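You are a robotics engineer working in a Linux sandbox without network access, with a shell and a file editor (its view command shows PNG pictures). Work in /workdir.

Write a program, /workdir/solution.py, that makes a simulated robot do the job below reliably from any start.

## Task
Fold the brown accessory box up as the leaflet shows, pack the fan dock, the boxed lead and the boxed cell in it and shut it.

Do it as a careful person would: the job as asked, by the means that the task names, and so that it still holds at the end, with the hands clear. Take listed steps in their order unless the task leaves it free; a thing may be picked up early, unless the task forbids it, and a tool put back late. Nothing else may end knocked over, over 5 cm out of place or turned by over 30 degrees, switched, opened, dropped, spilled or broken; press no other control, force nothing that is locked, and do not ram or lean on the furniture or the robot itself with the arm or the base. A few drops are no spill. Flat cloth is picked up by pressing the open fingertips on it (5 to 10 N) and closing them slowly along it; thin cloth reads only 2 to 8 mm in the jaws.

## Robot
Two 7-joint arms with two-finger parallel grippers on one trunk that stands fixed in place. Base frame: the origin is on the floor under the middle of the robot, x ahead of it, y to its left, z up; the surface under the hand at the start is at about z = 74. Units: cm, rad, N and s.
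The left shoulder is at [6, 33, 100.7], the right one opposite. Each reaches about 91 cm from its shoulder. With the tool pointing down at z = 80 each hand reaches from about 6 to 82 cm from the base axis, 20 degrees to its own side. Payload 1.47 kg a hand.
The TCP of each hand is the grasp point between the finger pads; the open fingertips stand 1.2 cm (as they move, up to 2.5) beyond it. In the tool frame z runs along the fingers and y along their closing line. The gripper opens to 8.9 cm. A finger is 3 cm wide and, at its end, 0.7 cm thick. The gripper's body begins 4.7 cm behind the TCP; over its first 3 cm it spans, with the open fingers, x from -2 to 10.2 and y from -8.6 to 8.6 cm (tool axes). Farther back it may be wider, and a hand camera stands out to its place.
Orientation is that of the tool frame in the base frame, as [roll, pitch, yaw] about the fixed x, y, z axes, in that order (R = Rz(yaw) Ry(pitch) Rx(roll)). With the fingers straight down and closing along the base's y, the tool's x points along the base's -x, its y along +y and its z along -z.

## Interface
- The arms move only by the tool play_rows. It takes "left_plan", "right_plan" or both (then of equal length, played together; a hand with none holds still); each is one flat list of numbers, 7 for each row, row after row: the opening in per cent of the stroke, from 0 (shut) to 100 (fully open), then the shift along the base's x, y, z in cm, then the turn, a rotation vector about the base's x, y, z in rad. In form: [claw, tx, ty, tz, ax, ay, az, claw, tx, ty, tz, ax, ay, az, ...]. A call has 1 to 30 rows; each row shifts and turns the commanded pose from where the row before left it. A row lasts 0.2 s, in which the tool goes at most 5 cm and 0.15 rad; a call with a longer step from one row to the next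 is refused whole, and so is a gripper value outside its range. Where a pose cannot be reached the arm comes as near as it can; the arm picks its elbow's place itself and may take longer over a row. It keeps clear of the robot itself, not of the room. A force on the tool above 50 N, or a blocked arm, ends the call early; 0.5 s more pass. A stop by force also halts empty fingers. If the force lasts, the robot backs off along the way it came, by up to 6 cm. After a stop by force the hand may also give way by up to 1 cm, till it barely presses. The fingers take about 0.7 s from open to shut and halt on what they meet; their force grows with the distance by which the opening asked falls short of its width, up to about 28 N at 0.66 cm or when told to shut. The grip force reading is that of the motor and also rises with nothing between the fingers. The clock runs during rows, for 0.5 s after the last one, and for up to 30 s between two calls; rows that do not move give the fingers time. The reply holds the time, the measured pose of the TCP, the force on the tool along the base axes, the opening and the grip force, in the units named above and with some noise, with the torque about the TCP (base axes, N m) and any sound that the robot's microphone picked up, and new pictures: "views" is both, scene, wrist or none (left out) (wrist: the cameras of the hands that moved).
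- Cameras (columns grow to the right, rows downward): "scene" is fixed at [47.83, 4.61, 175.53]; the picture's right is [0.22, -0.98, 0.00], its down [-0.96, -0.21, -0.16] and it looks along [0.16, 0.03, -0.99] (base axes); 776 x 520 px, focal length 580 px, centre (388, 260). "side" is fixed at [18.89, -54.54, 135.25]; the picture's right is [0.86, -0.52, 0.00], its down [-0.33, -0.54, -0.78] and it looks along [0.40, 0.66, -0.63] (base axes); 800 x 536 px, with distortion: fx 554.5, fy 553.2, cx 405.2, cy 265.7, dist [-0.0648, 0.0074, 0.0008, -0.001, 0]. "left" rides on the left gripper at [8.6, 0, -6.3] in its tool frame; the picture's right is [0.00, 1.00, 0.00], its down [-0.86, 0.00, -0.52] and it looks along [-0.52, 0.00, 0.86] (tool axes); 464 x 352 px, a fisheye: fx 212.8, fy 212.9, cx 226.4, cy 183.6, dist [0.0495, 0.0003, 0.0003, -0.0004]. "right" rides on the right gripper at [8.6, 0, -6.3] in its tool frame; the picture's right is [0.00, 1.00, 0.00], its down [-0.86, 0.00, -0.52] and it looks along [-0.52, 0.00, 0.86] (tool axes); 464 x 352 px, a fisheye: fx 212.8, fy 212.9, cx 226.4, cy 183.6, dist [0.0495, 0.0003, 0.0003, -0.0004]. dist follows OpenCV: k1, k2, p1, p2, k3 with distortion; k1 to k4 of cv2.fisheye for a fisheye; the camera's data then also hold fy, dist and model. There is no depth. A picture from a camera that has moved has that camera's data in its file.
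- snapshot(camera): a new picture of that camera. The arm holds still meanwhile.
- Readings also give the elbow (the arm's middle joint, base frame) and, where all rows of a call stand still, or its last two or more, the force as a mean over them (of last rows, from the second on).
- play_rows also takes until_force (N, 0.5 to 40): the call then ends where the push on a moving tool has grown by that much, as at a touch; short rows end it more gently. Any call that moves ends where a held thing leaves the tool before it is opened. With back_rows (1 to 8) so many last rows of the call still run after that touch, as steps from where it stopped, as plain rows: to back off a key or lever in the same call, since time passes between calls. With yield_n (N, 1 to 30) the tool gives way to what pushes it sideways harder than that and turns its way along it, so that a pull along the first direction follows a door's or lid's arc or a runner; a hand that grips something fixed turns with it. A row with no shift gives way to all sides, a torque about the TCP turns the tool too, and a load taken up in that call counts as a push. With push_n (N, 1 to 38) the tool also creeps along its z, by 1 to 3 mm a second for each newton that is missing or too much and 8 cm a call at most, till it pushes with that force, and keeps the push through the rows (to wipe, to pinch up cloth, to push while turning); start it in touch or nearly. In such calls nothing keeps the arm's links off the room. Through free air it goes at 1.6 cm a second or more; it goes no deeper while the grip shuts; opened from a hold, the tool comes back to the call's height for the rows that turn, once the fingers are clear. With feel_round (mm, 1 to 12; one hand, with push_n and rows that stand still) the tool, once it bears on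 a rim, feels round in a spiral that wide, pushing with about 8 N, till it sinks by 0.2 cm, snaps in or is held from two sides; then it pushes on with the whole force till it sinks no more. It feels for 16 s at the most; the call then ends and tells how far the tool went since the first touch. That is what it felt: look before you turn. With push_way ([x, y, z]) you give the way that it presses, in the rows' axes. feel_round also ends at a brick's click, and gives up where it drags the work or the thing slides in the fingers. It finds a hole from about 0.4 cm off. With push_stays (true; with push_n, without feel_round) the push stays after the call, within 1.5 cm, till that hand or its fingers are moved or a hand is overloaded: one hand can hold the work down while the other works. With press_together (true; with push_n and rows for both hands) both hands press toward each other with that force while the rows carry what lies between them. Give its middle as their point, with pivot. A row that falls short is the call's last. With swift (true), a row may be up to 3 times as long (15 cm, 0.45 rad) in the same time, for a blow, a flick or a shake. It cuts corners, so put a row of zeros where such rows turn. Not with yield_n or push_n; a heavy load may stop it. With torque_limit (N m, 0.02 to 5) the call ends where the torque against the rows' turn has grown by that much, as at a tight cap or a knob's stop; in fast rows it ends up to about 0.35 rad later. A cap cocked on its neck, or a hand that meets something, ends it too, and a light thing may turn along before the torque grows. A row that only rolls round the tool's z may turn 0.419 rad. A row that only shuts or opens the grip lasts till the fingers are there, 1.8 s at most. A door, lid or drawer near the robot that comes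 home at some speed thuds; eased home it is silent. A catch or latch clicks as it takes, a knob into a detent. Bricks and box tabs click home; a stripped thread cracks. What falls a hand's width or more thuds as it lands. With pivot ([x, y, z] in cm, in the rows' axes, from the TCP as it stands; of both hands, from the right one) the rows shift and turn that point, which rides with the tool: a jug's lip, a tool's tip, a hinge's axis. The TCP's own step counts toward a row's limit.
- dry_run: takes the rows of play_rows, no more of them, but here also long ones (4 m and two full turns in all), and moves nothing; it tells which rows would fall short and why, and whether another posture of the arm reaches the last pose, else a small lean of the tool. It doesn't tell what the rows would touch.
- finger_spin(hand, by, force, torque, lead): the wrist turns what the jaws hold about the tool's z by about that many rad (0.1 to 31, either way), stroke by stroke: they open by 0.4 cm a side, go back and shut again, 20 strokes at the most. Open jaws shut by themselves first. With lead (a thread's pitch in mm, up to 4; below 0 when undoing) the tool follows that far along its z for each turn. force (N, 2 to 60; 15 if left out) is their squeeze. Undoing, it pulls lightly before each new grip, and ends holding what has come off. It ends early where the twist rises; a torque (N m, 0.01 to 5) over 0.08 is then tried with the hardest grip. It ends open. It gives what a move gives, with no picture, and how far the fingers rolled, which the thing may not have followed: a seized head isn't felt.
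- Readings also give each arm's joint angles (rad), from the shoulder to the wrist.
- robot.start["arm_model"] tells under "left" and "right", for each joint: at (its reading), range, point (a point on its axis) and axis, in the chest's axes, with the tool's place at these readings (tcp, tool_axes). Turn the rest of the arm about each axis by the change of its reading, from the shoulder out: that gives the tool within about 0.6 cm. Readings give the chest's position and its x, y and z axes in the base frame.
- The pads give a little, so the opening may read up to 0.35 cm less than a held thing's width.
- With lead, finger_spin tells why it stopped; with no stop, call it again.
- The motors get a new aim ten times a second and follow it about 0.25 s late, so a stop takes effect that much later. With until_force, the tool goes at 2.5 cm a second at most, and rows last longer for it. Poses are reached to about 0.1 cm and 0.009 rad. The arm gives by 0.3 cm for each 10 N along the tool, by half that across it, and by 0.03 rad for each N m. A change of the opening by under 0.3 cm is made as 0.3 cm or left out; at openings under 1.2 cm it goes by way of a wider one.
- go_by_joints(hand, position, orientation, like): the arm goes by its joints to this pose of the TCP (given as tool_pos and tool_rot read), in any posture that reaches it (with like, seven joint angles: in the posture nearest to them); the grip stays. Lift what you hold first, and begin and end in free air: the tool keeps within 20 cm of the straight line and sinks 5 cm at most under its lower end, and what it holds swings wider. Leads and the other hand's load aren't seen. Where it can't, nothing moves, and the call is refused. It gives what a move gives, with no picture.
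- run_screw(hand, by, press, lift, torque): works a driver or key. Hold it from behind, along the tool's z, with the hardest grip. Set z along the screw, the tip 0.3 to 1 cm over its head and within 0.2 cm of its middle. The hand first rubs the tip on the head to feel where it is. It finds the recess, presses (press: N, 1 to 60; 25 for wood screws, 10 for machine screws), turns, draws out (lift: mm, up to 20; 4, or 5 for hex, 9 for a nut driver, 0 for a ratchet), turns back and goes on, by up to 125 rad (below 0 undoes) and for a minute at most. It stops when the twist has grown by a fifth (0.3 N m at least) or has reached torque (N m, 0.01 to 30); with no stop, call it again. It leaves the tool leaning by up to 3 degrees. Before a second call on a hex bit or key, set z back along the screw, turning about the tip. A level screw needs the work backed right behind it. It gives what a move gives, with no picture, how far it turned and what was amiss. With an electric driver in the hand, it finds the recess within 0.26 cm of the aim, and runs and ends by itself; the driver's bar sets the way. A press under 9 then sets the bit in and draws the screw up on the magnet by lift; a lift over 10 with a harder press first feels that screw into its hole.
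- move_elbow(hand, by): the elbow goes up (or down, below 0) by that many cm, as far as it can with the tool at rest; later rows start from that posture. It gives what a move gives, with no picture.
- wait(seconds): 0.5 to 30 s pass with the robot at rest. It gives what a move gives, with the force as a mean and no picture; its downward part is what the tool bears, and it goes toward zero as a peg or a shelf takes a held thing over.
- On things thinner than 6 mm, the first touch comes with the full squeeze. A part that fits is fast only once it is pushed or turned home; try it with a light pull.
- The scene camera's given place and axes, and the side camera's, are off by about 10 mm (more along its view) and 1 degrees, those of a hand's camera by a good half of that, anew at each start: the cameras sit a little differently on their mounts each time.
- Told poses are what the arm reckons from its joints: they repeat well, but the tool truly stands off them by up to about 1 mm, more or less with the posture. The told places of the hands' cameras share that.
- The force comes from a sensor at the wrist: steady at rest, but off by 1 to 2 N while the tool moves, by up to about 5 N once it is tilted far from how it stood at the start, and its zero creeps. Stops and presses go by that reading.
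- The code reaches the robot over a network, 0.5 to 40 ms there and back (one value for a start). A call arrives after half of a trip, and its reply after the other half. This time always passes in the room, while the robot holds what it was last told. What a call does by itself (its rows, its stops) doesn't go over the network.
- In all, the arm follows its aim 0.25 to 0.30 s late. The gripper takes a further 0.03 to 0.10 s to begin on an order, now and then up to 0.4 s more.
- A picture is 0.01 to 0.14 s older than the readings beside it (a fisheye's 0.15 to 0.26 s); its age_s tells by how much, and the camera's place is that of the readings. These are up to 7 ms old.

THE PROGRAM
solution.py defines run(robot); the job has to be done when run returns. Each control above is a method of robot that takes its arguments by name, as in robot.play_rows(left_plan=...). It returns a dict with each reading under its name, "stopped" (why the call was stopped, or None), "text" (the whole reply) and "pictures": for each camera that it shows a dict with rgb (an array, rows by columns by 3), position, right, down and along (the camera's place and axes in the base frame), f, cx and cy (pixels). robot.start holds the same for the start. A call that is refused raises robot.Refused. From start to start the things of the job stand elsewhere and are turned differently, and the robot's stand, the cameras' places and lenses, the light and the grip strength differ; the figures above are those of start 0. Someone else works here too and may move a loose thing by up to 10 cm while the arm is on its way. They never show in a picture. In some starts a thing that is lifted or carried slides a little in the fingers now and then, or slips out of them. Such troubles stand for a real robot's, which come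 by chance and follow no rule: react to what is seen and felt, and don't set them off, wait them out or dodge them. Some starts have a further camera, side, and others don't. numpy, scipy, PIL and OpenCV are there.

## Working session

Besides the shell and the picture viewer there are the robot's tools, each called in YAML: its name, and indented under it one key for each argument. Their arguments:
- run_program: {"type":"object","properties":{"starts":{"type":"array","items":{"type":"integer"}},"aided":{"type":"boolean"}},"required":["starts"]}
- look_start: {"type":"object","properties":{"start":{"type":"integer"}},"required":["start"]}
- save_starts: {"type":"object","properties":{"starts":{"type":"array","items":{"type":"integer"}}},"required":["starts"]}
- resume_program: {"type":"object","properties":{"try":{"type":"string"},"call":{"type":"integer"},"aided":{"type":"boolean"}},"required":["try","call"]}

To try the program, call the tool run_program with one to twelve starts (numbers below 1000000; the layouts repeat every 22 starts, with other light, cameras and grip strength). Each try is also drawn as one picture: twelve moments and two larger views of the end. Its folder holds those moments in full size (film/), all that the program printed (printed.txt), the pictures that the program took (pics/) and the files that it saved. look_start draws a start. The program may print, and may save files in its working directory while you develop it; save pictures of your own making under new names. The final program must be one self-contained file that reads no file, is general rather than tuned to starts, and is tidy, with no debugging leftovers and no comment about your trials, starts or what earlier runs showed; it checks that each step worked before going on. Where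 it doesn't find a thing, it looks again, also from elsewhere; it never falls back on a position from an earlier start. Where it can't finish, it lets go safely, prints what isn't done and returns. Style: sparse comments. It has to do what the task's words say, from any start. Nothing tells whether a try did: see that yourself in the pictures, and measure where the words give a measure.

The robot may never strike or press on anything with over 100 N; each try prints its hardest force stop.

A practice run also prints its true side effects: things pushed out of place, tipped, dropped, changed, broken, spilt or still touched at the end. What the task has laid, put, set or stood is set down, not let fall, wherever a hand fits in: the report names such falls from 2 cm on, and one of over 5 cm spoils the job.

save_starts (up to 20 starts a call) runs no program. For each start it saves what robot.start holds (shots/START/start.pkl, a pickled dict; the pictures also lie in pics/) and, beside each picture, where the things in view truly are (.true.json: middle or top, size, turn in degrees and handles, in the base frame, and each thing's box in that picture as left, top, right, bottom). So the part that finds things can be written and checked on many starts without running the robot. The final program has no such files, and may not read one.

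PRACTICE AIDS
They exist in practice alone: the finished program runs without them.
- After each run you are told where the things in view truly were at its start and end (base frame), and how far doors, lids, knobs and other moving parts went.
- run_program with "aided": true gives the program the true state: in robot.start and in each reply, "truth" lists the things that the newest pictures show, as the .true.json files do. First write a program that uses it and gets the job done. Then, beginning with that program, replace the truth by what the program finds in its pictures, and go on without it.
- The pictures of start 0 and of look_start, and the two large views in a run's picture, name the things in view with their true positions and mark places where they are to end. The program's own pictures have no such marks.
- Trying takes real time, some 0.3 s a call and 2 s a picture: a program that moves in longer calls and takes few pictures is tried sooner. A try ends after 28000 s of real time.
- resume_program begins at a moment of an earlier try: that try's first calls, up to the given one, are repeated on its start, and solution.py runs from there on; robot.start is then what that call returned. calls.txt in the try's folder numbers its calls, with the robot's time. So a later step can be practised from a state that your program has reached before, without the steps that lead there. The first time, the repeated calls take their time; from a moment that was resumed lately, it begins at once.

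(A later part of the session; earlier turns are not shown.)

```bash
cd /workdir; cat dev/core.py dev/shape.py
```

```text
import re
from collections import namedtuple

import cv2
import numpy as np
from scipy.spatial.transform import Rotation

HANDS = ("left", "right")
STROKE = 8.87
FINGER = 0.7
X, Y, Z = np.eye(3)


class Failed(Exception):
    pass


def vec(*v):
    return np.array(v, float)


def unit(v):
    return v / np.linalg.norm(v)


def turn(axis, degrees):
    return Rotation.from_rotvec(np.radians(degrees) * np.asarray(axis, float)).as_matrix()


def rotvec(R):
    return Rotation.from_matrix(R).as_rotvec()


def sin(degrees):
    return np.sin(np.radians(degrees))


def cos(degrees):
    return np.cos(np.radians(degrees))


def tip_reach(width):
    """How far the fingertips stand beyond the TCP at this opening."""
    return np.sqrt(5.5 ** 2 - (width / 2 - 0.89) ** 2) - 2.99


def attitude(camera, lean=0.0, toward=X):
    """Fingers down, the wrist leaning `toward`, the hand camera on the side `camera`."""
    R = np.column_stack([camera, np.cross(-Z, camera), -Z])
    return turn(unit(np.cross(Z, toward)), lean) @ R


class Pose:
    """A hand's pose, given by the point midway between its fingertips."""

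    def __init__(self, tip, R, width=0.0):
        self.tip, self.R, self.width = np.array(tip, float), R, width

    @property
    def tcp(self):
        return self.tip - self.R[:, 2] * tip_reach(self.width)

    def shifted(self, by):
        return Pose(self.tip + by, self.R, self.width)

    def opened(self, width):
        return Pose(self.tip, self.R, width)


class Chain:
    """Kinematics of one arm."""

    def __init__(self, model, chest):
        self.at, self.range = np.array(model["at"]), np.array(model["range"])
        self.points = np.array(model["point"]) + chest
        self.axes = np.array([unit(np.array(a)) for a in model["axis"]])
        self.tcp = np.array(model["tcp"]) + chest
        self.R = Rotation.from_matrix(np.array(model["tool_axes"]).T).as_matrix()

    def forward(self, q):
        R, t, points, axes = np.eye(3), np.zeros(3), [], []
        steps = Rotation.from_rotvec(self.axes * (q - self.at)[:, None]).as_matrix()
        for point, axis, step in zip(self.points, self.axes, steps):
            points.append(R @ point + t)
            axes.append(R @ axis)
            t, R = t + R @ (point - step @ point), R @ step
        return R @ self.tcp + t, R @ self.R, np.array(points), np.array(axes)

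    def solve(self, pose):
        """Joint angles with the elbow up and out, or None if out of reach."""
        q, free = vec(0.4, 0.3, 0.15, 1.6, 0, 1.2, 0), [0, 1, 3, 4, 5, 6]
        for _ in range(80):
            p, R, points, axes = self.forward(q)
            miss = np.r_[pose.tcp - p, 30 * rotvec(pose.R @ R.T)]
            if np.linalg.norm(miss) < 0.05:
                q[6] = (q[6] + np.pi) % (2 * np.pi) - np.pi
                return q
            J = np.vstack([np.cross(axes, p - points).T, 30 * axes.T])[:, free]
            step = np.linalg.solve(J.T @ J + np.eye(6), J.T @ miss)
            q[free] += step * min(1, 0.5 / np.abs(step).max())
        return None


class Arms:
    """Plays poses on the robot and keeps track of what was commanded."""

    def __init__(self, robot):
        self.robot, self.reply, self.clicks = robot, robot.start, 0
        chest = np.array(robot.start["chest position"])
        self.chain = {h: Chain(robot.start["arm_model"][h], chest) for h in HANDS}
        self.aim = {}
        for h in HANDS:
            self.aim[h] = self.pose(h, self.width(h) if self.width(h) > 0.2 else 0.0)

    def width(self, hand):
        return min(STROKE, max(0.0, self.reply[hand + "_grip_width"]))

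    def force(self, hand):
        return np.array(self.reply[hand + "_contact_force"])

    def joints(self, hand):
        return np.array(self.reply[hand + "_joint angles"])

    def pose(self, hand, width=None):
        """The measured pose."""
        width = self.aim[hand].width if width is None else width
        R = Rotation.from_euler("xyz", self.reply[hand + "_tool_rot"]).as_matrix()
        return Pose(self.reply[hand + "_tool_pos"] + R[:, 2] * tip_reach(width), R, width)

    def links(self, hand):
        """Centres and radii of balls that cover the arm."""
        _, _, joints, _ = self.chain[hand].forward(self.joints(hand))
        pose = self.pose(hand)
        x, _, z = pose.R.T
        line = [*joints[[0, 2, 3, 4, 6]], pose.tcp - 9 * z]
        centres = np.vstack([np.linspace(a, b, 6) for a, b in zip(line, line[1:])] + [pose.tcp - 7 * z + 8 * x, pose.tcp - 4 * z, pose.tcp])
        return centres, np.r_[np.repeat([8, 8, 7, 6.5, 5.5], 6), 3.5, 4.5, 2.5]

    def rows(self, hand, poses, step, swing):
        last, out = self.aim[hand], []
        for pose in poses:
            spin = rotvec(pose.R @ last.R.T)
            way = max(np.linalg.norm(pose.tip - last.tip), np.linalg.norm(pose.tcp - last.tcp))
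            n = max(1, int(np.ceil(max(way / step, np.linalg.norm(spin) / swing) - 1e-6)))
            for k in np.arange(1, n + 1) / n:
                R = Rotation.from_rotvec(spin * k).as_matrix() @ last.R
                out.append(Pose(last.tip + k * (pose.tip - last.tip), R, last.width + k * (pose.width - last.width)))
            last = pose
        return out

    def play(self, paths, step=3.5, swing=0.14, carrying=False, **options):
        """Runs each hand through its poses; False if the robot stopped on the way."""
        rows = {h: self.rows(h, path, step, swing) for h, path in paths.items()}
        first, count = 0, max(len(r) for r in rows.values())
        while first < count:
            plans = {h + "_plan": [] for h in rows}
            for h, r in rows.items():
                for i in range(first, min(count, first + 30)):
                    pose, last = r[min(i, len(r) - 1)], self.aim[h]
                    row = [min(100, 100 * pose.width / STROKE), *(pose.tcp - last.tcp), *rotvec(pose.R @ last.R.T)]
                    plans[h + "_plan"] += [float(v) for v in row]
                    self.aim[h] = pose
            self.reply = self.robot.play_rows(**plans, **options)
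            self.clicks += sum(line.count("click") for line in self.reply["text"].split("\n") if line.startswith("heard"))
            stopped = self.reply["stopped"]
            if stopped or "push_n" in options:
                for h in rows:
                    self.aim[h] = self.pose(h)
            if not stopped:
                first += 30
                continue
            released = re.search(r"row (\d+).*left the tool", stopped)
            if carrying or not released:
                return False
            done = min(first + int(released[1]), count - 1)
            rest = {h: r[min(done, len(r) - 1):] for h, r in rows.items()}
            return self.play(rest, step, swing, **options)
        return True

    def move(self, hand, *poses, **options):
        return self.play({hand: poses}, **options)

    def shift(self, hand, by, **options):
        return self.move(hand, self.aim[hand].shifted(by), **options)

    def grip(self, hand, width):
        aim = self.aim[hand]
        pose = Pose(aim.tcp + aim.R[:, 2] * tip_reach(width), aim.R, width)
        self.move(hand, pose, pose)

    def wait(self, seconds):
        self.reply = self.robot.wait(seconds=seconds)

    def reaches(self, hand, *poses):
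        for pose in poses:
            q = self.chain[hand].solve(pose)
            if q is None or abs(q[6]) > 2.9:
                return False
        return True

    def swing_to(self, hand, pose):
        """Goes to a pose in free air, ending in the preferred posture."""
        q = self.chain[hand].solve(pose)
        if q is None:
            raise Failed("a place is out of the %s hand's reach" % hand)
        if abs(pose.width - self.aim[hand].width) > 0.05:
            self.grip(hand, pose.width)
        try:
            self.reply = self.robot.go_by_joints(
                hand=hand, position=pose.tcp.tolist(),
                orientation=Rotation.from_matrix(pose.R).as_euler("xyz").tolist(), like=q.tolist())
            self.aim[hand] = self.pose(hand)
        except self.robot.Refused:
            self.move(hand, pose, until_force=25)
        now = self.pose(hand)
        if np.linalg.norm(now.tip - pose.tip) > 1.5 or np.linalg.norm(rotvec(now.R @ pose.R.T)) > 0.1:
            raise Failed("the %s hand did not get to its place" % hand)


# The blank, in cm. x runs across the box, y toward its front wall.
CARD = 0.3
SIDE_X, WALL = 9.65, 4.9
FRONT_Y, BACK_Y = 8.15, -8.15
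EAR_Y, EAR = 7.75, 5.8
ROLL_TOP, INNER = 0.72, 4.6
LID, FLAP = 15.3, 4.0
WING_X, WING = 9.2, 3.8
FLAP_Y = BACK_Y - WALL - LID
NEAR, FAR = -1, 1


class Frame:
    """The box's axes; `side` is 1 if the front wall is worked on from the left, else -1."""

    def __init__(self, origin, heading, side):
        self.origin, self.heading, self.side = np.array(origin, float), heading, side
        self.y = vec(cos(heading), sin(heading), 0)
        self.x = np.cross(self.y, Z) * side
        self.axes = np.column_stack([self.x, self.y, Z])

    def at(self, x, y, z=0.0):
        return self.origin + self.axes @ vec(x, y, z)

    def local(self, point):
        return (point - self.origin) @ self.axes

    def moved(self, by, degrees=0.0):
        return Frame(self.origin + by, self.heading + degrees, self.side)


def named(part, sign):
    return ("near " if sign < 0 else "far ") + part


def cut_blank():
    """Each panel's parent, a point of its crease, the way out from there and its outline; parents come first."""
    def across(*half):
        return [*half, *[(-x, y) for x, y in half[::-1]]]

    top, inner, lid = FRONT_Y + WALL, FRONT_Y + WALL + ROLL_TOP, BACK_Y - WALL
    end = inner + INNER
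    panels = {
        "base": (None, (0, 0), Y, across((SIDE_X, BACK_Y), (SIDE_X, FRONT_Y))),
        "front wall": ("base", (0, FRONT_Y), Y, across((9.5, FRONT_Y), (9.5, top))),
        "wall top": ("front wall", (0, top), Y, across((9.2, top), (9.2, inner))),
        "inner wall": ("wall top", (0, inner), Y, across((9.1, inner), (9.1, end), (7, end), (6.8, end + 0.3), (3.7, end + 0.3), (3.5, end))),
        "back wall": ("base", (0, BACK_Y), -Y, across((9.5, BACK_Y), (9.5, lid))),
        "lid": ("back wall", (0, lid), -Y, across((WING_X, lid), (WING_X, FLAP_Y))),
        "flap": ("lid", (0, FLAP_Y), -Y, across((8.4, FLAP_Y), (7.5, FLAP_Y - FLAP))),
    }
    wing = [(WING_X, -13.6), (10.7, -14.6), (12.1, -16.3), (WING_X + WING, -18.4), (WING_X + WING, -26.3), (WING_X, -27.7)]
    side = [(SIDE_X, -EAR_Y), (SIDE_X + WALL, -EAR_Y), (SIDE_X + WALL, EAR_Y), (SIDE_X, EAR_Y)]
    ear = [(9.85, EAR_Y), (14.35, EAR_Y), (14.35, EAR_Y + EAR - 1.7), (13.4, EAR_Y + EAR), (9.85, EAR_Y + EAR)]
    for s in (NEAR, FAR):
        panels[named("side", s)] = ("base", (s * SIDE_X, 0), s * X, np.multiply(side, (s, 1)))
        panels[named("wing", s)] = ("lid", (s * WING_X, 0), s * X, np.multiply(wing, (s, 1)))
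        for part, e in (("front ear", 1), ("back ear", -1)):
            panels[named(part, s)] = (named("side", s), (0, e * EAR_Y), e * Y, np.multiply(ear, (s, e)))
    return panels


def along_outline(corners, step=0.8):
    corners = np.column_stack([corners, np.zeros(len(corners))])
    pieces = [np.linspace(a, b, int(np.linalg.norm(b - a) / step) + 1, endpoint=False) for a, b in zip(corners, np.roll(corners, -1, 0))]
    return np.vstack(pieces)


BLANK = cut_blank()
RIMS = {name: np.array([along_outline(panel[3]) + Z * z for z in (0, CARD)]) for name, panel in BLANK.items()}


def folded(box, angles):
    """The rims of each panel's two faces in the base frame."""
    places, rims = {None: (box.axes, box.origin)}, []
    for name, (parent, crease, out, _) in BLANK.items():
        R, t = places[parent]
        bend, crease = turn(np.cross(out, Z), angles.get(name, 0.0)), vec(*crease, CARD / 2)
        places[name] = R @ bend, t + R @ (crease - bend @ crease)
        rims.append(RIMS[name] @ places[name][0].T + places[name][1])
    return rims
```

```bash
cd /workdir; cat dev/see.py dev/base.py
```

```text
class View:
    """A picture, with what in it is card and what is hidden by the robot."""

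    def __init__(self, camera, picture, links, mount):
        self.camera, self.lens, self.mount = camera, picture, mount
        self.axes = np.column_stack([picture[k] for k in ("right", "down", "along")])
        self.rgb = cv2.GaussianBlur(picture["rgb"].astype(np.float32), (0, 0), 0.8) + 1
        self.known = np.ones(self.rgb.shape[:2], np.uint8)
        if camera in HANDS:
            self.known[300:] = 0
        for hand, (centres, radii) in links.items():
            distances = np.linalg.norm(centres - picture["position"], axis=1)
            for (u, v), radius, distance in zip(self.project(centres), radii, distances):
                if hand != camera and distance > radius + 1 and abs(u) + abs(v) < 3000:
                    cv2.circle(self.known, (int(u), int(v)), int(picture["f"] * np.arcsin(radius / distance) * 1.15), 0, -1)
        level = np.median(self.rgb[self.known > 0])
        self.known &= self.rgb.max(2) > 0.3 * level
        tints = np.log(self.rgb[::3, ::3, ::2] / self.rgb[::3, ::3, 1:2])[self.known[::3, ::3] > 0]
        grey = np.zeros(2)
        for reach in (0.3, 0.2, 0.1):
            near = np.linalg.norm(tints - grey, axis=1) < reach
            grey = np.median(tints[near], 0) if near.any() else grey
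        self.rgb /= np.exp(vec(grey[0], 0, grey[1])).astype(np.float32)
        r, g, b = np.moveaxis(self.rgb, 2, 0)
        self.warmth = r - b
        hue = (r - g) / np.maximum(r - b, 1)
        self.card = np.clip((np.log(r / b) - 0.25) / 0.25, 0, 1) * (abs(hue - 0.45) < 0.22)

    def project(self, points, mount=None):
        lens, mount = self.lens, self.mount if mount is None else mount
        p = ((points - lens["position"]) @ self.axes - mount[:3]) @ Rotation.from_rotvec(mount[3:]).as_matrix()
        side, k = np.linalg.norm(p[..., :2], axis=-1, keepdims=True) + 1e-9, lens.get("dist", np.zeros(5))
        if lens.get("model") == "fisheye":
            a = np.arctan2(side, p[..., 2:])
            uv = p[..., :2] / side * a * np.polyval([*k[3::-1], 1], np.minimum(a, 1.6) ** 2)
        else:
            uv = p[..., :2] / np.maximum(p[..., 2:], 1e-3)
            r2, swap = np.minimum((uv ** 2).sum(-1, keepdims=True), 2), vec(k[3], k[2])
            uv = uv * (np.polyval([k[4], k[1], k[0], 1], r2) + 2 * (np.clip(uv, -2, 2) @ swap)[..., None]) + r2 * swap
        return uv * (lens["f"], lens.get("fy", lens["f"])) + (lens["cx"], lens["cy"])

    def sample(self, image, uv):
        grid = uv.reshape(-1, uv.shape[-2], 2).astype(np.float32)
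        return cv2.remap(image.astype(np.float32), grid, None, cv2.INTER_LINEAR).reshape(uv.shape[:-1] + image.shape[2:])

    def silhouette(self, rims):
        mask = np.zeros_like(self.known)
        for rim in rims:
            under, over = np.rint(np.clip(self.project(rim), -2000, 2000) * 8).astype(np.int32)
            for outline in (under, over, (under + over) // 2):
                cv2.fillPoly(mask, [outline], 1, shift=3)
        return mask

    def agreement(self, rims):
        return float(((2 * self.card - 1) * self.known * self.silhouette(rims)).sum()) / self.lens["f"] ** 2

    def edges(self, rims, reach):
        """Pairs points of the model's outline with the card's edge: their indices, normals and places in the picture."""
        mask = self.silhouette(rims)
        flat = [self.project(rim) for rim in rims]
        uv = np.concatenate([(p + np.roll(p, -1, 1)) / 2 for p in flat], 1).reshape(-1, 2)
        step = np.concatenate([np.roll(p, -1, 1) - p for p in flat], 1).reshape(-1, 2)
        normal = step[:, ::-1] * (1, -1) / (np.linalg.norm(step, axis=1, keepdims=True) + 1e-9)
        cover = self.sample(mask, uv[:, None] + normal[:, None] * vec(-3, -1.3, 1.3, 3)[:, None])
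        normal *= np.where(cover[:, 3] > cover[:, 0], -1, 1)[:, None]
        index = np.flatnonzero((abs(cover[:, 0] - cover[:, 3]) > 0.9) & (cover[:, 1:3].min(1) < 0.35))
        if not len(index):
            return index, normal[index], uv[index]
        offsets = np.arange(-reach - 3, reach + 3.1, 0.5)
        line = uv[index, None] + normal[index, None] * offsets[:, None]
        warmth, card, known = (self.sample(image, line) for image in (self.warmth, self.card, self.known))
        drop = (warmth[:, 4:-8] - warmth[:, 8:-4]) * (card[:, :-12] > 0.6) * (card[:, 12:] < 0.4) * (known[:, :-12] * known[:, 12:] > 0.9)
        best = (drop / (1 + (offsets[6:-6] / reach) ** 2)).argmax(1)
        weight = np.maximum(drop - 0.6 * drop[np.arange(len(best)), best][:, None], 0) * (abs(np.arange(drop.shape[1]) - best[:, None]) < 4)
        good = (drop.max(1) > 2) & (weight.sum(1) > 0)
        found = (weight @ offsets[6:-6])[good] / weight.sum(1)[good]
        index = index[good]
        return index, normal[index], uv[index] + normal[index] * found[:, None]


def rim_points(rims):
    return np.concatenate([(p + np.roll(p, -1, 1)) / 2 for p in rims], 1).reshape(-1, 3)


def fit_box(views, box, angles, spread, reaches=(8, 5, 3, 2, 2), calibrate=False):
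    """Fits the box's place, the angles named in `spread` and, to calibrate, the cameras' mounts to the card's edges."""
    names = list(spread)
    mounts = {v.camera: v.mount for v in views}
    cameras = list(mounts) if calibrate else []
    sigma = [3, 3, 0.3 if calibrate else 1e-4, 8, *spread.values()]
    for camera in cameras:
        sigma += [0.6] * 3 + [0.011] * 3 if camera in HANDS else [1.2] * 3 + [0.02] * 3
    sigma, start = np.array(sigma), {c: m.copy() for c, m in mounts.items()}

    def state(p):
        p = p * sigma
        moves = dict(zip(cameras, p[4 + len(names):].reshape(-1, 6)))
        return (box.moved(p[:3], p[3]), {**angles, **{n: angles.get(n, 0) + a for n, a in zip(names, p[4:])}},
                {c: start[c] + moves.get(c, 0) for c in start})

    def misses(p):
        place, bends, sits = state(p)
        points = rim_points(folded(place, bends))
        return np.concatenate([((v.project(points[i], sits[v.camera]) - uv) * n).sum(1) for v, (i, n, uv) in zip(views, pairs)])

    p = np.zeros(len(sigma))
    for reach in reaches:
        rims = folded(*state(p)[:2])
        pairs = [v.edges(rims, reach) for v in views]
        miss = misses(p)
        J = np.column_stack([(misses(p + 1e-3 * e) - miss) / 1e-3 for e in np.eye(len(p))])
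        step = np.zeros(len(p))
        for _ in range(6):
            weight = 0.3 / (1 + ((miss + J @ step) / (0.3 * reach)) ** 2)
            step = -np.linalg.solve(J.T @ (J * weight[:, None]) + np.eye(len(p)), J.T @ (weight * miss) + p)
        p += step
        for camera, mount in state(p)[2].items():
            mounts[camera][:] = mount
    return (*state(p)[:2], misses(p))


def plan_view(views, points, image=lambda view: 2 * view.card - 1):
    """The views' mean of an image at these points, and how many of them see each point."""
    total = count = 0
    for view in views:
        uv = view.project(points)
        seen = view.sample(view.known, uv) > 0.9
        values = view.sample(image(view), uv)
        total, count = total + values * (seen[..., None] if values.ndim > seen.ndim else seen), count + seen
    return total / np.maximum(count[..., None] if np.ndim(total) > count.ndim else count, 1), count


def grid(xs, ys, z):
    return np.stack(np.meshgrid(xs, ys, [z], indexing="ij"), -1)[:, :, 0].astype(float)


def find_blank(views, table):
    """Searches the whole table for the flat blank; returns its frame and how well it matches."""
    cell, half = 0.5, 72
    xs, ys = np.arange(-20, 135, cell), np.arange(-90, 90, cell)
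    card = plan_view(views, grid(xs, ys, table + CARD))[0].astype(np.float32)
    best = (-np.inf, None)
    for heading in range(-180, 180, 4):
        shape = np.zeros((2 * half + 1,) * 2, np.uint8)
        for rim in folded(Frame(np.zeros(3), heading, 1), {}):
            cv2.fillPoly(shape, [np.rint(rim[0, :, 1::-1] / cell + half).astype(np.int32)], 1)
        template = 2.0 * shape - cv2.dilate(shape, np.ones((7, 7), np.uint8))
        _, score, _, (j, i) = cv2.minMaxLoc(cv2.matchTemplate(card, template.astype(np.float32), cv2.TM_CCORR))
        if score / abs(template).sum() > best[0]:
            best = score / abs(template).sum(), Frame((xs[i + half], ys[j + half], table), heading, 1 if heading >= 0 else -1)
    return best[::-1]


class Bench:
    """Knows where things are, gets the hands to them and pins the box."""

    def __init__(self, robot):
        self.arms = Arms(robot)
        self.table = 74.0
        self.mounts = {camera: np.zeros(6) for camera in robot.start["pictures"]}
        self.box, self.angles, self.holding = None, {}, {}

    @property
    def front(self):
        return HANDS[self.box.side < 0]

    @property
    def back(self):
        return HANDS[self.box.side > 0]

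    def outward(self, hand):
        return self.box.y if hand == self.front else -self.box.y

    def rise(self, hand, height=14.0):
        self.holding.pop(hand, None)
        aim = self.arms.aim[hand]
        if aim.tip[2] < self.table + height - 0.5:
            self.arms.shift(hand, Z * (self.table + height - aim.tip[2]))

    def travel(self, hand, pose, height=14.0):
        """Goes over everything to a point straight above the pose."""
        self.rise(hand, height)
        self.arms.swing_to(hand, pose.shifted(Z * max(0, self.table + height - pose.tip[2])))

    def park(self, hand):
        side = Y if hand == "left" else -Y
        self.travel(hand, Pose(vec(42, 0, self.table + 22) + 36 * side, attitude(side)), 22)

    def make_way(self, hand, pose):
        other = HANDS[hand == "left"]
        if np.linalg.norm((self.arms.aim[other].tip - pose.tip)[:2]) < 24:
            self.park(other)

    def press(self, hand, pose, force):
        """Comes down on the box and keeps pressing it onto the table."""
        self.make_way(hand, pose)
        self.travel(hand, pose)
        self.arms.move(hand, pose.shifted(5 * Z))
        if not self.arms.move(hand, pose.shifted(0.6 * Z), until_force=12):
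            self.rise(hand)
            return False
        self.arms.move(hand, *[pose] * 7, push_n=force, push_stays=True, push_way=[0, 0, -1])
        slack = self.arms.aim[hand].shifted(self.arms.force(hand) * vec(1, 1, 0) / 20)
        self.arms.move(hand, *[slack] * 5, step=0.4, push_n=force, push_stays=True, push_way=[0, 0, -1])
        log("   hold", self.arms.force(hand), self.box.local(self.arms.pose(hand).tip))
        return True

    def hold(self, hand, x, y, z=CARD, force=35.0):
        """Makes sure that the hand pins the box at this place of it."""
        for _ in range(4):
            if self.holding.get(hand) == (x, y):
                if np.linalg.norm((self.box.local(self.arms.pose(hand).tip) - (x, y, 0))[:2]) < (0.5 if z > 1 else 1.5):
                    return
            for lean in (20, 28, 36):
                pose = Pose(self.box.at(x, y, z + 1.5 * sin(lean) * (z < 1) + 0.3), attitude(self.outward(hand), lean, self.outward(hand)))
                if self.arms.reaches(hand, pose, pose.shifted(14 * Z)):
                    break
            if self.press(hand, pose, force):
                self.holding[hand] = (x, y)
            self.locate()
        raise Failed("the box could not be held down")

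    def view(self, camera, picture=None):
        picture = picture or self.arms.robot.snapshot(camera=camera)["pictures"][camera]
        return View(camera, picture, {h: self.arms.links(h) for h in HANDS}, self.mounts[camera])

    def views(self, *cameras):
        self.arms.wait(0.5)
        return [self.view(camera) for camera in cameras]

    def survey(self):
        """Looks at the flat blank from several sides, which also tells how each camera sits on its mount."""
        for hand in sorted(HANDS, key=lambda h: -abs(self.arms.aim[h].tip[1])):
            self.park(hand)
        views = self.views(*self.mounts)
        box, match = find_blank(views, self.table)
        middle = box.at(0, -7)
        for hand, side in zip(HANDS, (Y, -Y)):
            for tip, R in ((middle - 5 * X + 5 * side + 20 * Z, attitude(X, 25, -X)), (middle - 4 * X + 16 * Z, attitude(unit(side / 3 - X)))):
                if self.arms.reaches(hand, Pose(tip, R)):
                    self.travel(hand, Pose(tip, R))
                    views += self.views(hand)
            self.park(hand)
        self.box, _, miss = fit_box(views, box, {}, {}, (14, 10, 8, 5, 3, 2, 2), calibrate=True)
        return views
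```

```bash
cd /workdir; cat dev/fold.py
```

```text
Panel = namedtuple("Panel", "name x y out length camera")
FRONT = Panel("front wall", 0, FRONT_Y, Y, WALL + ROLL_TOP + INNER, X)


class Folder(Bench):
    def finger(self, panel, d, z):
        """An upright finger whose inner face is d outside the panel's crease."""
        box = self.box
        return Pose(box.at(panel.x, panel.y, z) + box.axes @ panel.out * (d + FINGER), attitude(box.axes @ panel.camera))

    def pad(self, panel, d, z, lean=5.0, width=5.0):
        """Open jaws with the end of the outer finger's pad d outside the panel's crease."""
        box = self.box
        out = box.axes @ panel.out
        tip = box.at(panel.x, panel.y, z) + out * d + (Z * sin(lean) - out * cos(lean)) * width / 2
        return Pose(tip, attitude(box.axes @ panel.camera, lean, out), width)

    def catch_edge(self, hand, panel, push):
        """Sets a pad on the table against a flat panel's edge; returns the table's height and the give, or None."""
        arms, length, out = self.arms, panel.length, self.box.axes @ panel.out

        def felt():
            tip = arms.pose(hand).tip - self.pad(panel, 0, 0).tip
            force = arms.force(hand) - free
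            return tip @ out, tip[2], force @ out, force[2]

        for gap in (1.2, 0.4):
            arms.move(hand, self.pad(panel, length + gap, 3.0))
            if not arms.move(hand, self.pad(panel, length + gap, 0.7), until_force=10):
                return None
            free = arms.force(hand)
            on_table = not arms.move(hand, self.pad(panel, length + gap, -0.5), step=0.12, until_force=4)
            if on_table:
                break
        floor = felt()[1] if on_table else -0.2
        log("   floor %.2f" % floor, on_table, end="")
        if floor > 0.22:
            return None
        d, z = length - 0.3, floor - 0.2
        arms.move(hand, self.pad(panel, length + gap - 0.1, z))
        for _ in range(6):
            arms.move(hand, self.pad(panel, d, z), step=0.35)
            edge, _, against, up = felt()
            log(" (%.2f %.0f %.0f)" % (edge - length, against, up), end="")
            missing = push + 0.3 * up * on_table - against
            if missing < 1.5 and (up > 1.0 or not on_table):
                self.box = self.box.moved(out * (edge - length))
                return floor, edge - d
            d -= np.clip(missing / 13, 0, 0.6)
            z -= np.clip((4 - up) / 25, -0.15, 0.2) * on_table

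    def prise(self, hand, panel, push, angle=58.0):
        """Lifts a flat panel by the friction of a finger pad on its edge, far enough to break its crease."""
        caught = self.catch_edge(hand, panel, push)
        if not caught:
            return False
        (floor, give), length, path = caught, panel.length, []
        for a in np.arange(0.0, angle + 0.1, 12.5 / length):
            r = length - give * np.interp(a, [20, 60], [1, 0.6])
            path.append(self.pad(panel, r * cos(a), floor + r * sin(a) + np.interp(a * length, [0, 30], [-0.15, 0.1]) * cos(a)))
        self.arms.move(hand, *path)
        log("   top", self.arms.force(hand), end="")
        note("prised")
        high = (length + 0.6) * sin(angle)
        self.arms.move(hand, self.pad(panel, (length + 0.8) * cos(angle), high), self.pad(panel, length + 1.5, high),
                       self.finger(panel, length + 1.5, high), step=1.2)
        return True

    def sweep(self, hand, panel, angle, dwell=0.0, inset=(0.5, 0.35, 0.9), below=(0.4, 0.55, 0.0)):
        """Takes a raised panel on with the face of an upright finger and bends it over to the angle."""
        arms, length = self.arms, panel.length
        arms.move(hand, self.finger(panel, length + 1.5, 4.0), self.finger(panel, length + 1.5, 0.3))
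        path = []
        for a in np.append(np.arange(10.0, angle, 5.0), angle):
            r = length - np.interp(a, [20, 60, 90], inset)
            z = r * sin(a) - np.interp(a, [20, 60, 90], below) + CARD * max(0, -cos(a))
            path.append(self.finger(panel, r * cos(a) + CARD / 2 * sin(a), max(0.3, z)))
        arms.move(hand, *path, step=0.45)
        if dwell:
            arms.wait(dwell)
        log("   swept", arms.force(hand), end="")
        note("swept")
        back = [self.finger(panel, (length + 0.8) * cos(a), (length + 0.8) * sin(a)) for a in np.arange(min(angle, 140), 89, -12.0)]
        back = back or [self.finger(panel, length, path[-1].tip[2] - self.table)]
        arms.move(hand, *back, self.finger(panel, length + 1.5, length + 2), step=1.5)

    def look_at(self, hand, panel):
        self.travel(hand, self.pad(panel, panel.length + 1.2, 0))
        self.locate(panel.name)
        return self.angles[panel.name]

    def bend(self, hand, panel, holder, pin, push, angle, rest):
        """Folds a panel up and over until it stays at `rest` degrees or more."""
        for attempt in range(5):
            self.hold(holder, *pin)
            now = self.look_at(hand, panel)
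            if now >= rest:
                return
            self.hold(holder, *pin)
            if now > 15 or self.prise(hand, panel, push + attempt):
                self.sweep(hand, panel, angle, 8 + 10 * attempt if now > 15 else 8)
        if self.look_at(hand, panel) < rest - 8:
            raise Failed("the %s does not stay up" % panel.name)

    def raise_side(self, sign):
        panel = Panel(named("side", sign), sign * SIDE_X, 2.0, sign * X, WALL, Y)
        self.bend(self.front, panel, self.back, (-3.0 * sign, -2.0), 12, 140, 66)

    def slide(self, goal):
        """Draws the blank along the table by its raised side."""
        arms, hand = self.arms, self.front
        self.park(self.back)

        def grip(box, z, width):
            return Pose(box.at(-SIDE_X - 0.1 * width, 0, z), attitude(box.y), width)

        for _ in range(4):
            self.travel(hand, grip(self.box, 0, 5))
            self.locate()
            box = self.box
            way, spin = goal.origin - box.origin, (goal.heading - box.heading + 180) % 360 - 180
            if np.linalg.norm(way) < 1.0 and abs(spin) < 3:
                return
            arms.move(hand, grip(box, 6.5, 5))
            if not arms.move(hand, grip(box, 2.4, 5), until_force=8):
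                continue
            arms.move(hand, grip(box, 2.4, 0), grip(box, 2.4, 0), step=0.3)
            arms.move(hand, *[grip(box.moved(way * k, spin * k), 2.4, 0) for k in np.linspace(0.1, 1, 10)], step=1.0, swing=0.05)
            arms.move(hand, grip(goal, 2.4, 5), grip(goal, 2.4, 5))
        raise Failed("the blank could not be drawn into reach")

    def fold_ear(self, hand, sign, end, angle, dwell=3):
        """Turns an ear in about its upright crease."""
        arms = self.arms

        def behind(a, away=0.0):
            along, normal = vec(-sign * sin(a), end * cos(a), 0), vec(sign * cos(a), end * sin(a), 0)
            corner = vec(1.0, 1.5, 0) * np.clip(4 * normal, -1, 1)
            p = vec(sign * (SIDE_X + away), end * EAR_Y, 1.6) + 3.8 * along + CARD / 2 * normal + corner
            return Pose(self.box.at(*p), attitude(end * self.box.y))

        self.travel(hand, behind(0, 3), 10)
        self.locate()
        arms.move(hand, behind(0, 3).shifted(4.5 * Z))
        if not arms.move(hand, behind(0, 3), until_force=8):
            raise Failed("no room beside an ear")
        free = arms.force(hand)
        arms.move(hand, *[behind(a) for a in np.append(np.arange(0, angle, 7.5), angle)], step=0.8)
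        arms.wait(dwell)
        log("   ear", arms.force(hand) - free, end="")
        note("ear held")
        arms.move(hand, *[behind(a) for a in np.arange(angle - 15, 44, -15)], step=2)
        self.rise(hand, 10)

    def fold_ears(self):
        self.park(self.back)
        self.hold(self.front, 0, 2, force=15)
        for sign in (FAR, NEAR):
            self.fold_ear(self.back, sign, -1, 166, 6)
        self.park(self.front)
        self.hold(self.back, 0, -3.5)
        for sign in (FAR, NEAR):
            self.fold_ear(self.front, sign, 1, 142)

    def astride(self, inner, outer):
        """The jaws across the front wall, their pads' ends at these (distance inside the crease, height)."""
        box = self.box
        inner, outer = (box.at(0, FRONT_Y - s, z) for s, z in (inner, outer))
        lean = np.degrees(np.arctan2((inner - outer)[2], (outer - inner) @ box.y))
        return Pose((inner + outer) / 2, attitude(box.x, lean, box.y), np.linalg.norm(inner - outer))

    def crease_strip(self):
        """Wedges a pad under the inner wall and bends it over, so that the outer of its two creases gives first."""
        arms, hand, wall = self.arms, self.front, FRONT
        self.hold(self.back, 0, -3.5)
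        self.look_at(hand, wall)
        floor, give = self.catch_edge(hand, wall, 7)
        path = []
        for a in np.r_[0:6:1.2, 6:31:3.0]:
            r = wall.length - give - np.interp(a, [0, 15, 25, 30], [0, 0.3, 0.8, 1.2])
            z = floor + r * sin(a) + np.interp(a, [0, 3], [-0.15, 0.05])
            path.append(self.pad(wall, r * cos(a), z, np.interp(a, [4, 22], [5, 45])))

        def under(slope):
            d, z = WALL + 4 * cos(slope) + 0.15 * sin(slope), 4 * sin(slope) + np.interp(slope, [90, 130], [0.7, 0.3])
            return self.pad(wall, d, z, np.interp(slope, [45, 95], [45, 0]))

        arms.move(hand, *path)
        log(arms.force(hand), end="")
        note("lift", [self.back])
        arms.move(hand, *[under(a) for a in range(60, 141, 5)], step=0.45, swing=0.08)
        arms.wait(5)
        note("over", [self.back])
        arms.move(hand, *[under(a) for a in (120, 105, 95)], step=0.8)

    def lift_wall(self):
        arms, hand, wall = self.arms, self.front, FRONT

        def held(angle, width=0.0):
            lean = np.interp(angle, [20, 70], [0, 15])
            crease = self.box.at(0, FRONT_Y + WALL * cos(angle), CARD / 2 + WALL * sin(angle))
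            return Pose(crease + 2.6 * (Z * cos(lean) - self.box.y * sin(lean)), attitude(self.box.x, -lean, self.box.y), width)

        arms.move(hand, self.pad(wall, WALL + 0.15, 3.2, 0, 5), held(6, CARD), held(6), held(6), step=0.5)
        log(arms.width(hand), arms.force(hand), end="")
        note("clamped", [self.back])
        arms.move(hand, *[held(a) for a in range(10, 81, 5)], step=0.45)
        arms.wait(5)
        arms.move(hand, *[held(a) for a in (65, 50, 40)], step=0.8)
        arms.grip(hand, 5)
        arms.shift(hand, 6 * Z)
        note("free")

    def roll_front(self):
        self.crease_strip()
        self.lift_wall()
        self.tuck()
        self.lock_tabs()

    def tuck(self):
        arms, hand = self.arms, self.front

        def backing(s, z):
            return self.astride((s + 8.8 * cos(48), z + 8.8 * sin(48)), (s, z))

        arms.move(hand, backing(-8, 10), backing(-8, 6), backing(-6, 1.5))
        arms.move(hand, backing(-3.6, 1.5), backing(-2.6, 2.6), backing(-1.4, 3.5), backing(0.05, 3.8), step=0.5)
        note("backed", [self.back])
        way = [(3.1, 8.5, 3.8), (3.7, 6.8, 3.8), (4.1, 5.2, 3.7), (4.1, 4.3, 3.5), (3.8, 3.45, 3.2), (3.3, 2.7, 2.7), (2.7, 2.0, 2.0)]
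        for s, z, outer in way:
            arms.move(hand, self.astride((s, z), (0.0, outer)), step=0.25, swing=0.05)
            for _ in range(3):
                if arms.force(hand)[2] > 12:
                    arms.wait(1.5)
            log(arms.width(hand), arms.force(hand), end="")
            note("rolled", [self.back])

    def lock_tabs(self):
        """Rocks the squeezing jaws: one way lifts the tabs over the floor, the other pulls them into their slots."""
        arms, hand, box = self.arms, self.front, self.box

        def rocked(s, z, lean, tight=0.7):
            across, inner = box.y * cos(lean) + Z * sin(lean), box.at(0, FRONT_Y - s, z)
            width = (box.at(0, FRONT_Y + CARD / 2, WALL + CARD / 2) - inner) @ across
            return Pose(inner + across * width / 2, attitude(box.x, -lean, box.y), max(0, width - tight))

        arms.clicks = 0
        for lean in (16, 18, 20, 20):
            arms.move(hand, rocked(3.2, 1.6, 8, -0.2), rocked(2.9, 1.0, lean, -0.2), step=0.3, swing=0.06)
            for k in np.linspace(0, 1, 6):
                arms.move(hand, rocked(2.4 - 1.5 * k, 1 + 0.5 * min(1, 1.2 * k), lean * (1 - k)), step=0.15, swing=0.03)
            arms.move(hand, *[rocked(0.85, 1.4, 0)] * 3)
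            log(arms.width(hand), arms.force(hand), end="")
            note("squeezed", [self.back])
            if arms.width(hand) < 1.3:
                arms.move(hand, *[rocked(0.85, 1.4 - a / 50, a) for a in np.linspace(0, lean, 5)], step=0.15, swing=0.03)
                arms.wait(1)
                note("pulled", [self.back])
            if arms.clicks >= 2:
                break
        arms.move(hand, rocked(1.5, 1.5, 8, -1), rocked(1.5, 2.5, 0, -1.5), step=0.4)
        self.rise(hand)
        note("locked", [self.back])
        if arms.clicks < 2:
            raise Failed("the inner wall's tabs did not click into their slots")

    def crease_lid(self):
        self.park(self.back)
        pin = (0, -15.5)
        for sign in (FAR, NEAR):
            self.bend(self.back, Panel(named("wing", sign), sign * WING_X, -22.0, sign * X, WING, -Y), self.front, pin, 17, 172, 92)
        self.bend(self.back, Panel("flap", 0, FLAP_Y, -Y, FLAP, X), self.front, pin, 18, 145, 70)

    def hold_roll(self):
        self.hold(self.front, 0, FRONT_Y + 0.05, WALL + 0.35, 20)

    def behind_lid(self, y, z):
        """A leaning finger with the lower edge of its tip at this place."""
        box = self.box
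        return Pose(box.at(0, y, z) - FINGER * sin(45) * (box.y + Z), attitude(box.x, 45, -box.y))

    def on_lid(self, rise, r=9.3):
        """The leaning finger on the lid, which stands `rise` degrees above shut."""
        off = CARD / 2 + 2 * FINGER * sin(max(0, 45 - rise))
        return self.behind_lid(BACK_Y + r * cos(rise) - off * sin(rise), 5.1 + r * sin(rise) + off * cos(rise))

    def push_lid_up(self, start):
        """Slides the leaning finger under the lid and brings the back wall upright."""
        reach = WALL + LID
        path = [self.behind_lid(BACK_Y - reach * cos(a) + 1.8, reach * sin(a) - 1.8) for a in (15, 30) if a > start]
        path += [self.behind_lid(BACK_Y - (reach - d) * cos(a) - CARD / 2 * sin(a), (reach - d) * sin(a))
                 for a, d in ((45, 2.5), (60, 3), (75, 4.5), (90, 6)) if a > start]
        return self.arms.move(self.back, *path, self.on_lid(72), step=1.2, until_force=15)

    def raise_lid(self):
        arms, hand = self.arms, self.back

        def on_flap(a, width, depth=1.2):
            box = self.box
            along, normal = -box.y * cos(a) + Z * sin(a), box.y * sin(a) + Z * cos(a)
            return Pose(box.at(0, BACK_Y, CARD / 2) + along * (WALL + LID + 0.15) + normal * depth, attitude(box.x, a - 5, box.y), width)

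        self.rise(self.front)
        self.travel(hand, on_flap(0, 3.5))
        self.hold_roll()
        arms.move(hand, on_flap(0, 3.5, 5))
        arms.move(hand, on_flap(0, 3.5), until_force=8)
        arms.move(hand, on_flap(0, 0), on_flap(0, 0))
        arms.move(hand, *[on_flap(a, 0) for a in range(5, 56, 5)], step=1.2)
        note("lifted")
        arms.move(hand, *[on_flap(a, 0) for a in range(50, 19, -5)], step=1.2)
        arms.move(hand, on_flap(20, 4), on_flap(20, 4, 5))
        note("released")
        self.travel(hand, self.behind_lid(FLAP_Y - 3.6, 1.3))
        arms.move(hand, self.behind_lid(FLAP_Y - 3.6, 1.3))
        arms.move(hand, self.behind_lid(FLAP_Y + 1.9, 1.3), step=1)
        self.push_lid_up(0)
        note("lid up")
        arms.wait(15)
        arms.move(hand, self.on_lid(90), self.behind_lid(-14, 14), self.behind_lid(-24, 14), step=1.5)
        note("lid free")

    def shut(self):
        arms, hand = self.arms, self.back

        def guide(y, z):
            box = self.box
            return Pose(box.at(0, y + 1.5 * cos(20), z - 1.5 * sin(20)), attitude(box.y, 20, box.y))

        self.hold_roll()
        self.travel(hand, self.behind_lid(-32, 3.5), 20)
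        arms.move(hand, self.behind_lid(-32, 3.5))
        self.push_lid_up(0)
        note("up")
        arms.move(hand, *[self.on_lid(e) for e in (60, 50, 40, 33)], step=0.8, until_force=15)
        note("half")
        self.holding.pop(self.front)
        arms.move(self.front, guide(6.8, 7.0), guide(9.8, 7.2), step=1)
        arms.move(hand, self.on_lid(26), self.on_lid(19), step=0.8, until_force=15)
        note("ajar")
        arms.move(self.front, guide(6.5, 7.2), step=0.5)
        arms.move(hand, self.on_lid(12), step=0.8, until_force=15)
        note("guided")
        arms.move(self.front, guide(9, 7.2), guide(14, 12), step=1)
        arms.move(hand, *[self.on_lid(e) for e in (6, 0, -3)], step=0.5, until_force=15)
        arms.wait(15)
        arms.shift(hand, 3 * Z, step=0.5)
        self.rise(hand)
        note("shut", ["left", "right", "scene"])
```

```bash
cd /workdir; cat dev/aid.py dev/m1.py dev/m3.py dev/off.py
```

```text
import pickle
np.set_printoptions(precision=2, suppress=True, linewidth=200)
TRUE = {}
SHORT = {"right side": "nS", "left side": "fS", "right front ear": "nFE", "left front ear": "fFE", "right back ear": "nBE", "left back ear": "fBE",
         "front wall": "FW", "wall top": "WT", "inner wall": "IW", "back wall": "BW", "lid": "LID", "lid flap": "FL", "right lid wing": "nW", "left lid wing": "fW"}
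ROBOT = [None]
LAST = {}
QUIET = False


def log(*a, **k):
    print(*a, **k)


def truth(cams=None, pics=None):
    seen = {}
    for c in cams or HANDS:
        r = ROBOT[0].snapshot(camera=c)
        if pics is not None:
            pics.update(r["pictures"])
        for t in r.get("truth") or []:
            seen[t["name"].replace("brown accessory box", "").strip() or "box"] = t
    TRUE.update(seen)
    return seen


def show(tag, s):
    b = s.get("box")
    ch = []
    for k, v in SHORT.items():
        if k in s and abs(s[k]["now"] - LAST.get(k, 0)) > 1.5:
            LAST[k] = s[k]["now"]
            ch.append("%s=%.0f" % (v, s[k]["now"]))
    pos = b and "%.1f %.1f %.0f t%.0f" % (*b["centre"][:2], b["yaw"], b["tilt"])
    print(" [%s #%d]" % (tag, ROBOT[0].n), pos if pos != LAST.get("pos") else "", " ".join(ch))
    LAST["pos"] = pos


def note(tag, cams=None):
    show(tag, truth(cams))


def true_name(name, side):
    name = name.replace("near", "right" if side > 0 else "left").replace("far", "left" if side > 0 else "right")
    return name.replace("wing", "lid wing").replace("flap", "lid flap")


NAMES = [named(p, s) for p in ("side", "front ear", "back ear", "wing") for s in (-1, 1)] + ["front wall", "wall top", "inner wall", "back wall", "lid", "flap"]


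def true_frame(s, side=None):
    b = s["box"]
    heading = b["yaw"] + 270.0
    if "right side" in s and "left side" in s:
        d = np.array(s["left side"]["pivot"]) - s["right side"]["pivot"]
        h = np.degrees(np.arctan2(d[1], d[0])) + 90
        heading += np.clip((h - heading + 180) % 360 - 180, -0.5, 0.5)
    heading = (heading + 180) % 360 - 180
    return Frame([b["centre"][0], b["centre"][1], 74.0], heading, side or (1 if heading > 0 else -1))


class Job(Folder):
    pass


class Rec(Job):
    """Saves every picture that the program takes, with the truth."""

    def view(self, camera, picture=None):
        r = ROBOT[0].snapshot(camera=camera)
        p = r["pictures"][camera]
        self.seen = {t["name"].replace("brown accessory box", "").strip() or "box": t for t in r.get("truth") or []}
        TRUE.update(self.seen)
        pickle.dump(dict(camera=camera, pic={**p, "rgb": cv2.imencode(".png", p["rgb"])[1]}, links={h: self.arms.links(h) for h in HANDS}, truth=dict(TRUE), seen=list(self.seen),
                         why=getattr(self, "why", None), mounts={c: m.copy() for c, m in self.mounts.items()}, angles=dict(self.angles),
                         box=self.box and (self.box.origin, self.box.heading, self.box.side)), open("view_%04d.pkl" % ROBOT[0].n, "wb"))
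        return super().view(camera, p)


class Aided(Rec):
    def locate(self, *names):
        self.why = (ROBOT[0].n, "locate", names)
        self.arms.wait(0.5)
        s = {}
        for c in HANDS:
            self.view(c)
            s.update(self.seen)
        if "box" not in s:
            s.update(truth(["scene"]))
        self.box = true_frame(s, self.box and self.box.side)
        self.angles = {n: TRUE.get(true_name(n, self.box.side), {"now": 0})["now"] for n in NAMES}
        QUIET or show("look", s)


class Spy:
    def __init__(self, robot):
        self.r = robot
        self.n = 0
        self.start = robot.start
        self.Refused = robot.Refused
        if "arm_model" not in self.start:
            self.start["arm_model"] = MODEL

    def __getattr__(self, name):
        def call(**kw):
            self.n += 1
            try:
                rep = getattr(self.r, name)(**kw)
            except self.r.Refused as e:
                print("REFUSED", name, str(e)[:200])
                raise
            x = [l for l in rep["text"].split("\n") if not l.startswith(("left", "right", "chest", "t:", "stops so far")) and "as much as was asked" not in l and "left the tool" not in l]
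            if x and name != "snapshot":
                print("NOTE", self.n, name, [l[:150] for l in x])
            return rep
        return call


def begin(robot, cls=None):
    robot = ROBOT[0] = Spy(robot)
    job = (cls or Aided)(robot)
    return job


EDGES = {(61.3,2.9):42.5,(60.5,-5.6):38,(57.3,18.5):37,(51.0,7.8):31.5,(59.5,2.6):35.5,(59.8,-8.0):39.5,(52.9,2.4):36,(65.7,1.2):41.5,(62.6,-5.9):42,(57.1,-2.6):39,(53.2,15.7):35.5,
 (51.3,11.1):31.5,(62.7,8.6):40,(52.4,8.8):39,(59.5,16.0):37.5,(50.4,3.4):28.5,(61.2,18.3):43,(56.8,-7.0):37.5,(58.1,-4.8):36.5,(46.9,7.2):31,(67.4,7.9):44.5,(56.7,4.8):38}
MODEL = {'left': {'at': [1.32732, -0.70721, -0.76376, 2.18533, -0.46653, 1.51704, -2.41554], 'range': [[-3.05433, 3.05433], [-2.02458, 2.05949], [-3.05433, 3.05433], [-0.05236, 3.15905], [-3.05433, 3.05433], [-1.65806, 3.10669], [-3.05433, 3.05433]], 'point': [[6.0, 33.0, 0.0], [6.0, 33.0, 0.0], [1.41, 51.48, 22.27], [5.63, 49.55, 24.74], [33.81, 29.21, 29.77], [33.81, 29.21, 29.77], [39.48, 24.17, 20.06]], 'axis': [[0.0, 0.0, -1.0], [0.9705, 0.2411, 0.0], [0.1567, -0.6306, -0.7602], [0.5742, 0.6844, -0.4493], [-0.7469, 0.6627, 0.0549], [0.6637, 0.748, -0.0002], [0.001, -0.0006, 1.0]], 'slides': [False, False, False, False, False, False, False], 'tcp': [39.47, 24.18, 5.08], 'tool_axes': [[-1.0, -0.0003, 0.001], [-0.0002, 1.0, 0.0006], [-0.001, 0.0006, -1.0]]}, 'right': {'at': [0.50615, -0.00646, 0.06842, 1.96262, 0.00017, 1.1849, -2.56651], 'range': [[-3.05433, 3.05433], [-2.02458, 2.05949], [-3.05433, 3.05433], [-0.05236, 3.15905], [-3.05433, 3.05433], [-1.65806, 3.10669], [-3.05433, 3.05433]], 'point': [[6.0, -33.0, 0.0], [6.0, -33.0, 0.0], [5.84, -33.09, 29.3], [10.24, -30.24, 29.33], [39.33, -11.41, 23.64], [39.33, -11.41, 23.64], [45.72, -7.28, 13.94]], 'axis':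 [[0.0, 0.0, 1.0], [-0.4848, 0.8746, 0.0], [-0.0056, -0.0031, 1.0], [-0.5434, 0.8395, -0.0004], [0.778, 0.5034, -0.376], [-0.5433, 0.8395, -0.0002], [0.0005, 0.0001, -1.0]], 'slides': [False, False, False, False, False, False, False], 'tcp': [45.73, -7.28, -1.04], 'tool_axes': [[-1.0, 0.0006, -0.0005], [0.0006, 1.0, 0.0001], [0.0005, 0.0001, -1.0]]}}
def run(robot):
    j=begin(robot)
    edge=EDGES[min(EDGES,key=lambda k:np.hypot(*(j.box.origin[:2]-k)))]
    try:
        j.park('left'); j.park('right'); j.locate()
        j.raise_side(NEAR)
        x=max(48,edge+17) if edge<=37 else max(52,edge+11)
        j.slide(Frame([x,6*j.box.side,74],90*j.box.side,j.box.side))
        j.raise_side(FAR)
        j.fold_ears()
        j.roll_front()
        j.crease_lid()
        j.raise_lid()
        j.shut()
    except Failed as e:
        print("FAILED",e)
def run(robot):
    j=begin(robot)
    V=j.survey(); t=true_frame(TRUE)
    print(len(V), j.box.origin-t.origin, j.box.heading-t.heading, j.mounts)
import pickle,json,sys,glob,time,os
for f in ('core','shape','see','items'):
    if os.path.exists('/workdir/dev/%s.py'%f): exec(compile(open('/workdir/dev/%s.py'%f).read(),f,'exec'))
np.set_printoptions(precision=2,suppress=True,linewidth=200)
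class Fake:
    def __init__(s,start): s.start=start
def shot(i):
    s=pickle.load(open(f'/workdir/shots/{i}/start.pkl','rb')); arms=Arms(Fake(s)); links={h:arms.links(h) for h in HANDS}
    T={}
    for f in glob.glob(f'/workdir/shots/{i}/pics/*.true.json'):
        for t in json.load(open(f))['things']: T[t['name']]=t
    return [View(c,p,links,np.zeros(6)) for c,p in s['pictures'].items()],T
def draw(v,rims=None,reach=3,gain=1.0,scale=1):
    im=np.clip(v.rgb*gain*110/np.median(v.rgb),0,255).astype(np.uint8)[:,:,::-1].copy()
    im[v.known==0]=im[v.known==0]//2+np.array([50,0,0],np.uint8)
    im=cv2.resize(im,None,fx=scale,fy=scale)
    if rims is not None:
        for r in rims: cv2.polylines(im,[np.rint((np.clip(v.project(r[1]),-2000,2000)+.5)*scale*8-4).astype(np.int32)],True,(0,255,0),1,cv2.LINE_AA,3)
        for u,w in v.edges(rims,reach)[2]: cv2.circle(im,(int((u+.5)*scale),int((w+.5)*scale)),1,(0,0,255),-1)
    return im
def mont(ims,cols,out='/workdir/tmp/a.png'):
    h=max(i.shape[0] for i in ims); w=max(i.shape[1] for i in ims)
    ims=[cv2.copyMakeBorder(i,0,h-i.shape[0],0,w-i.shape[1],0) for i in ims]
    ims+=[ims[0]*0]*(-len(ims)%cols)
    cv2.imwrite(out,np.vstack([np.hstack(ims[r:r+cols]) for r in range(0,len(ims),cols)]))
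```

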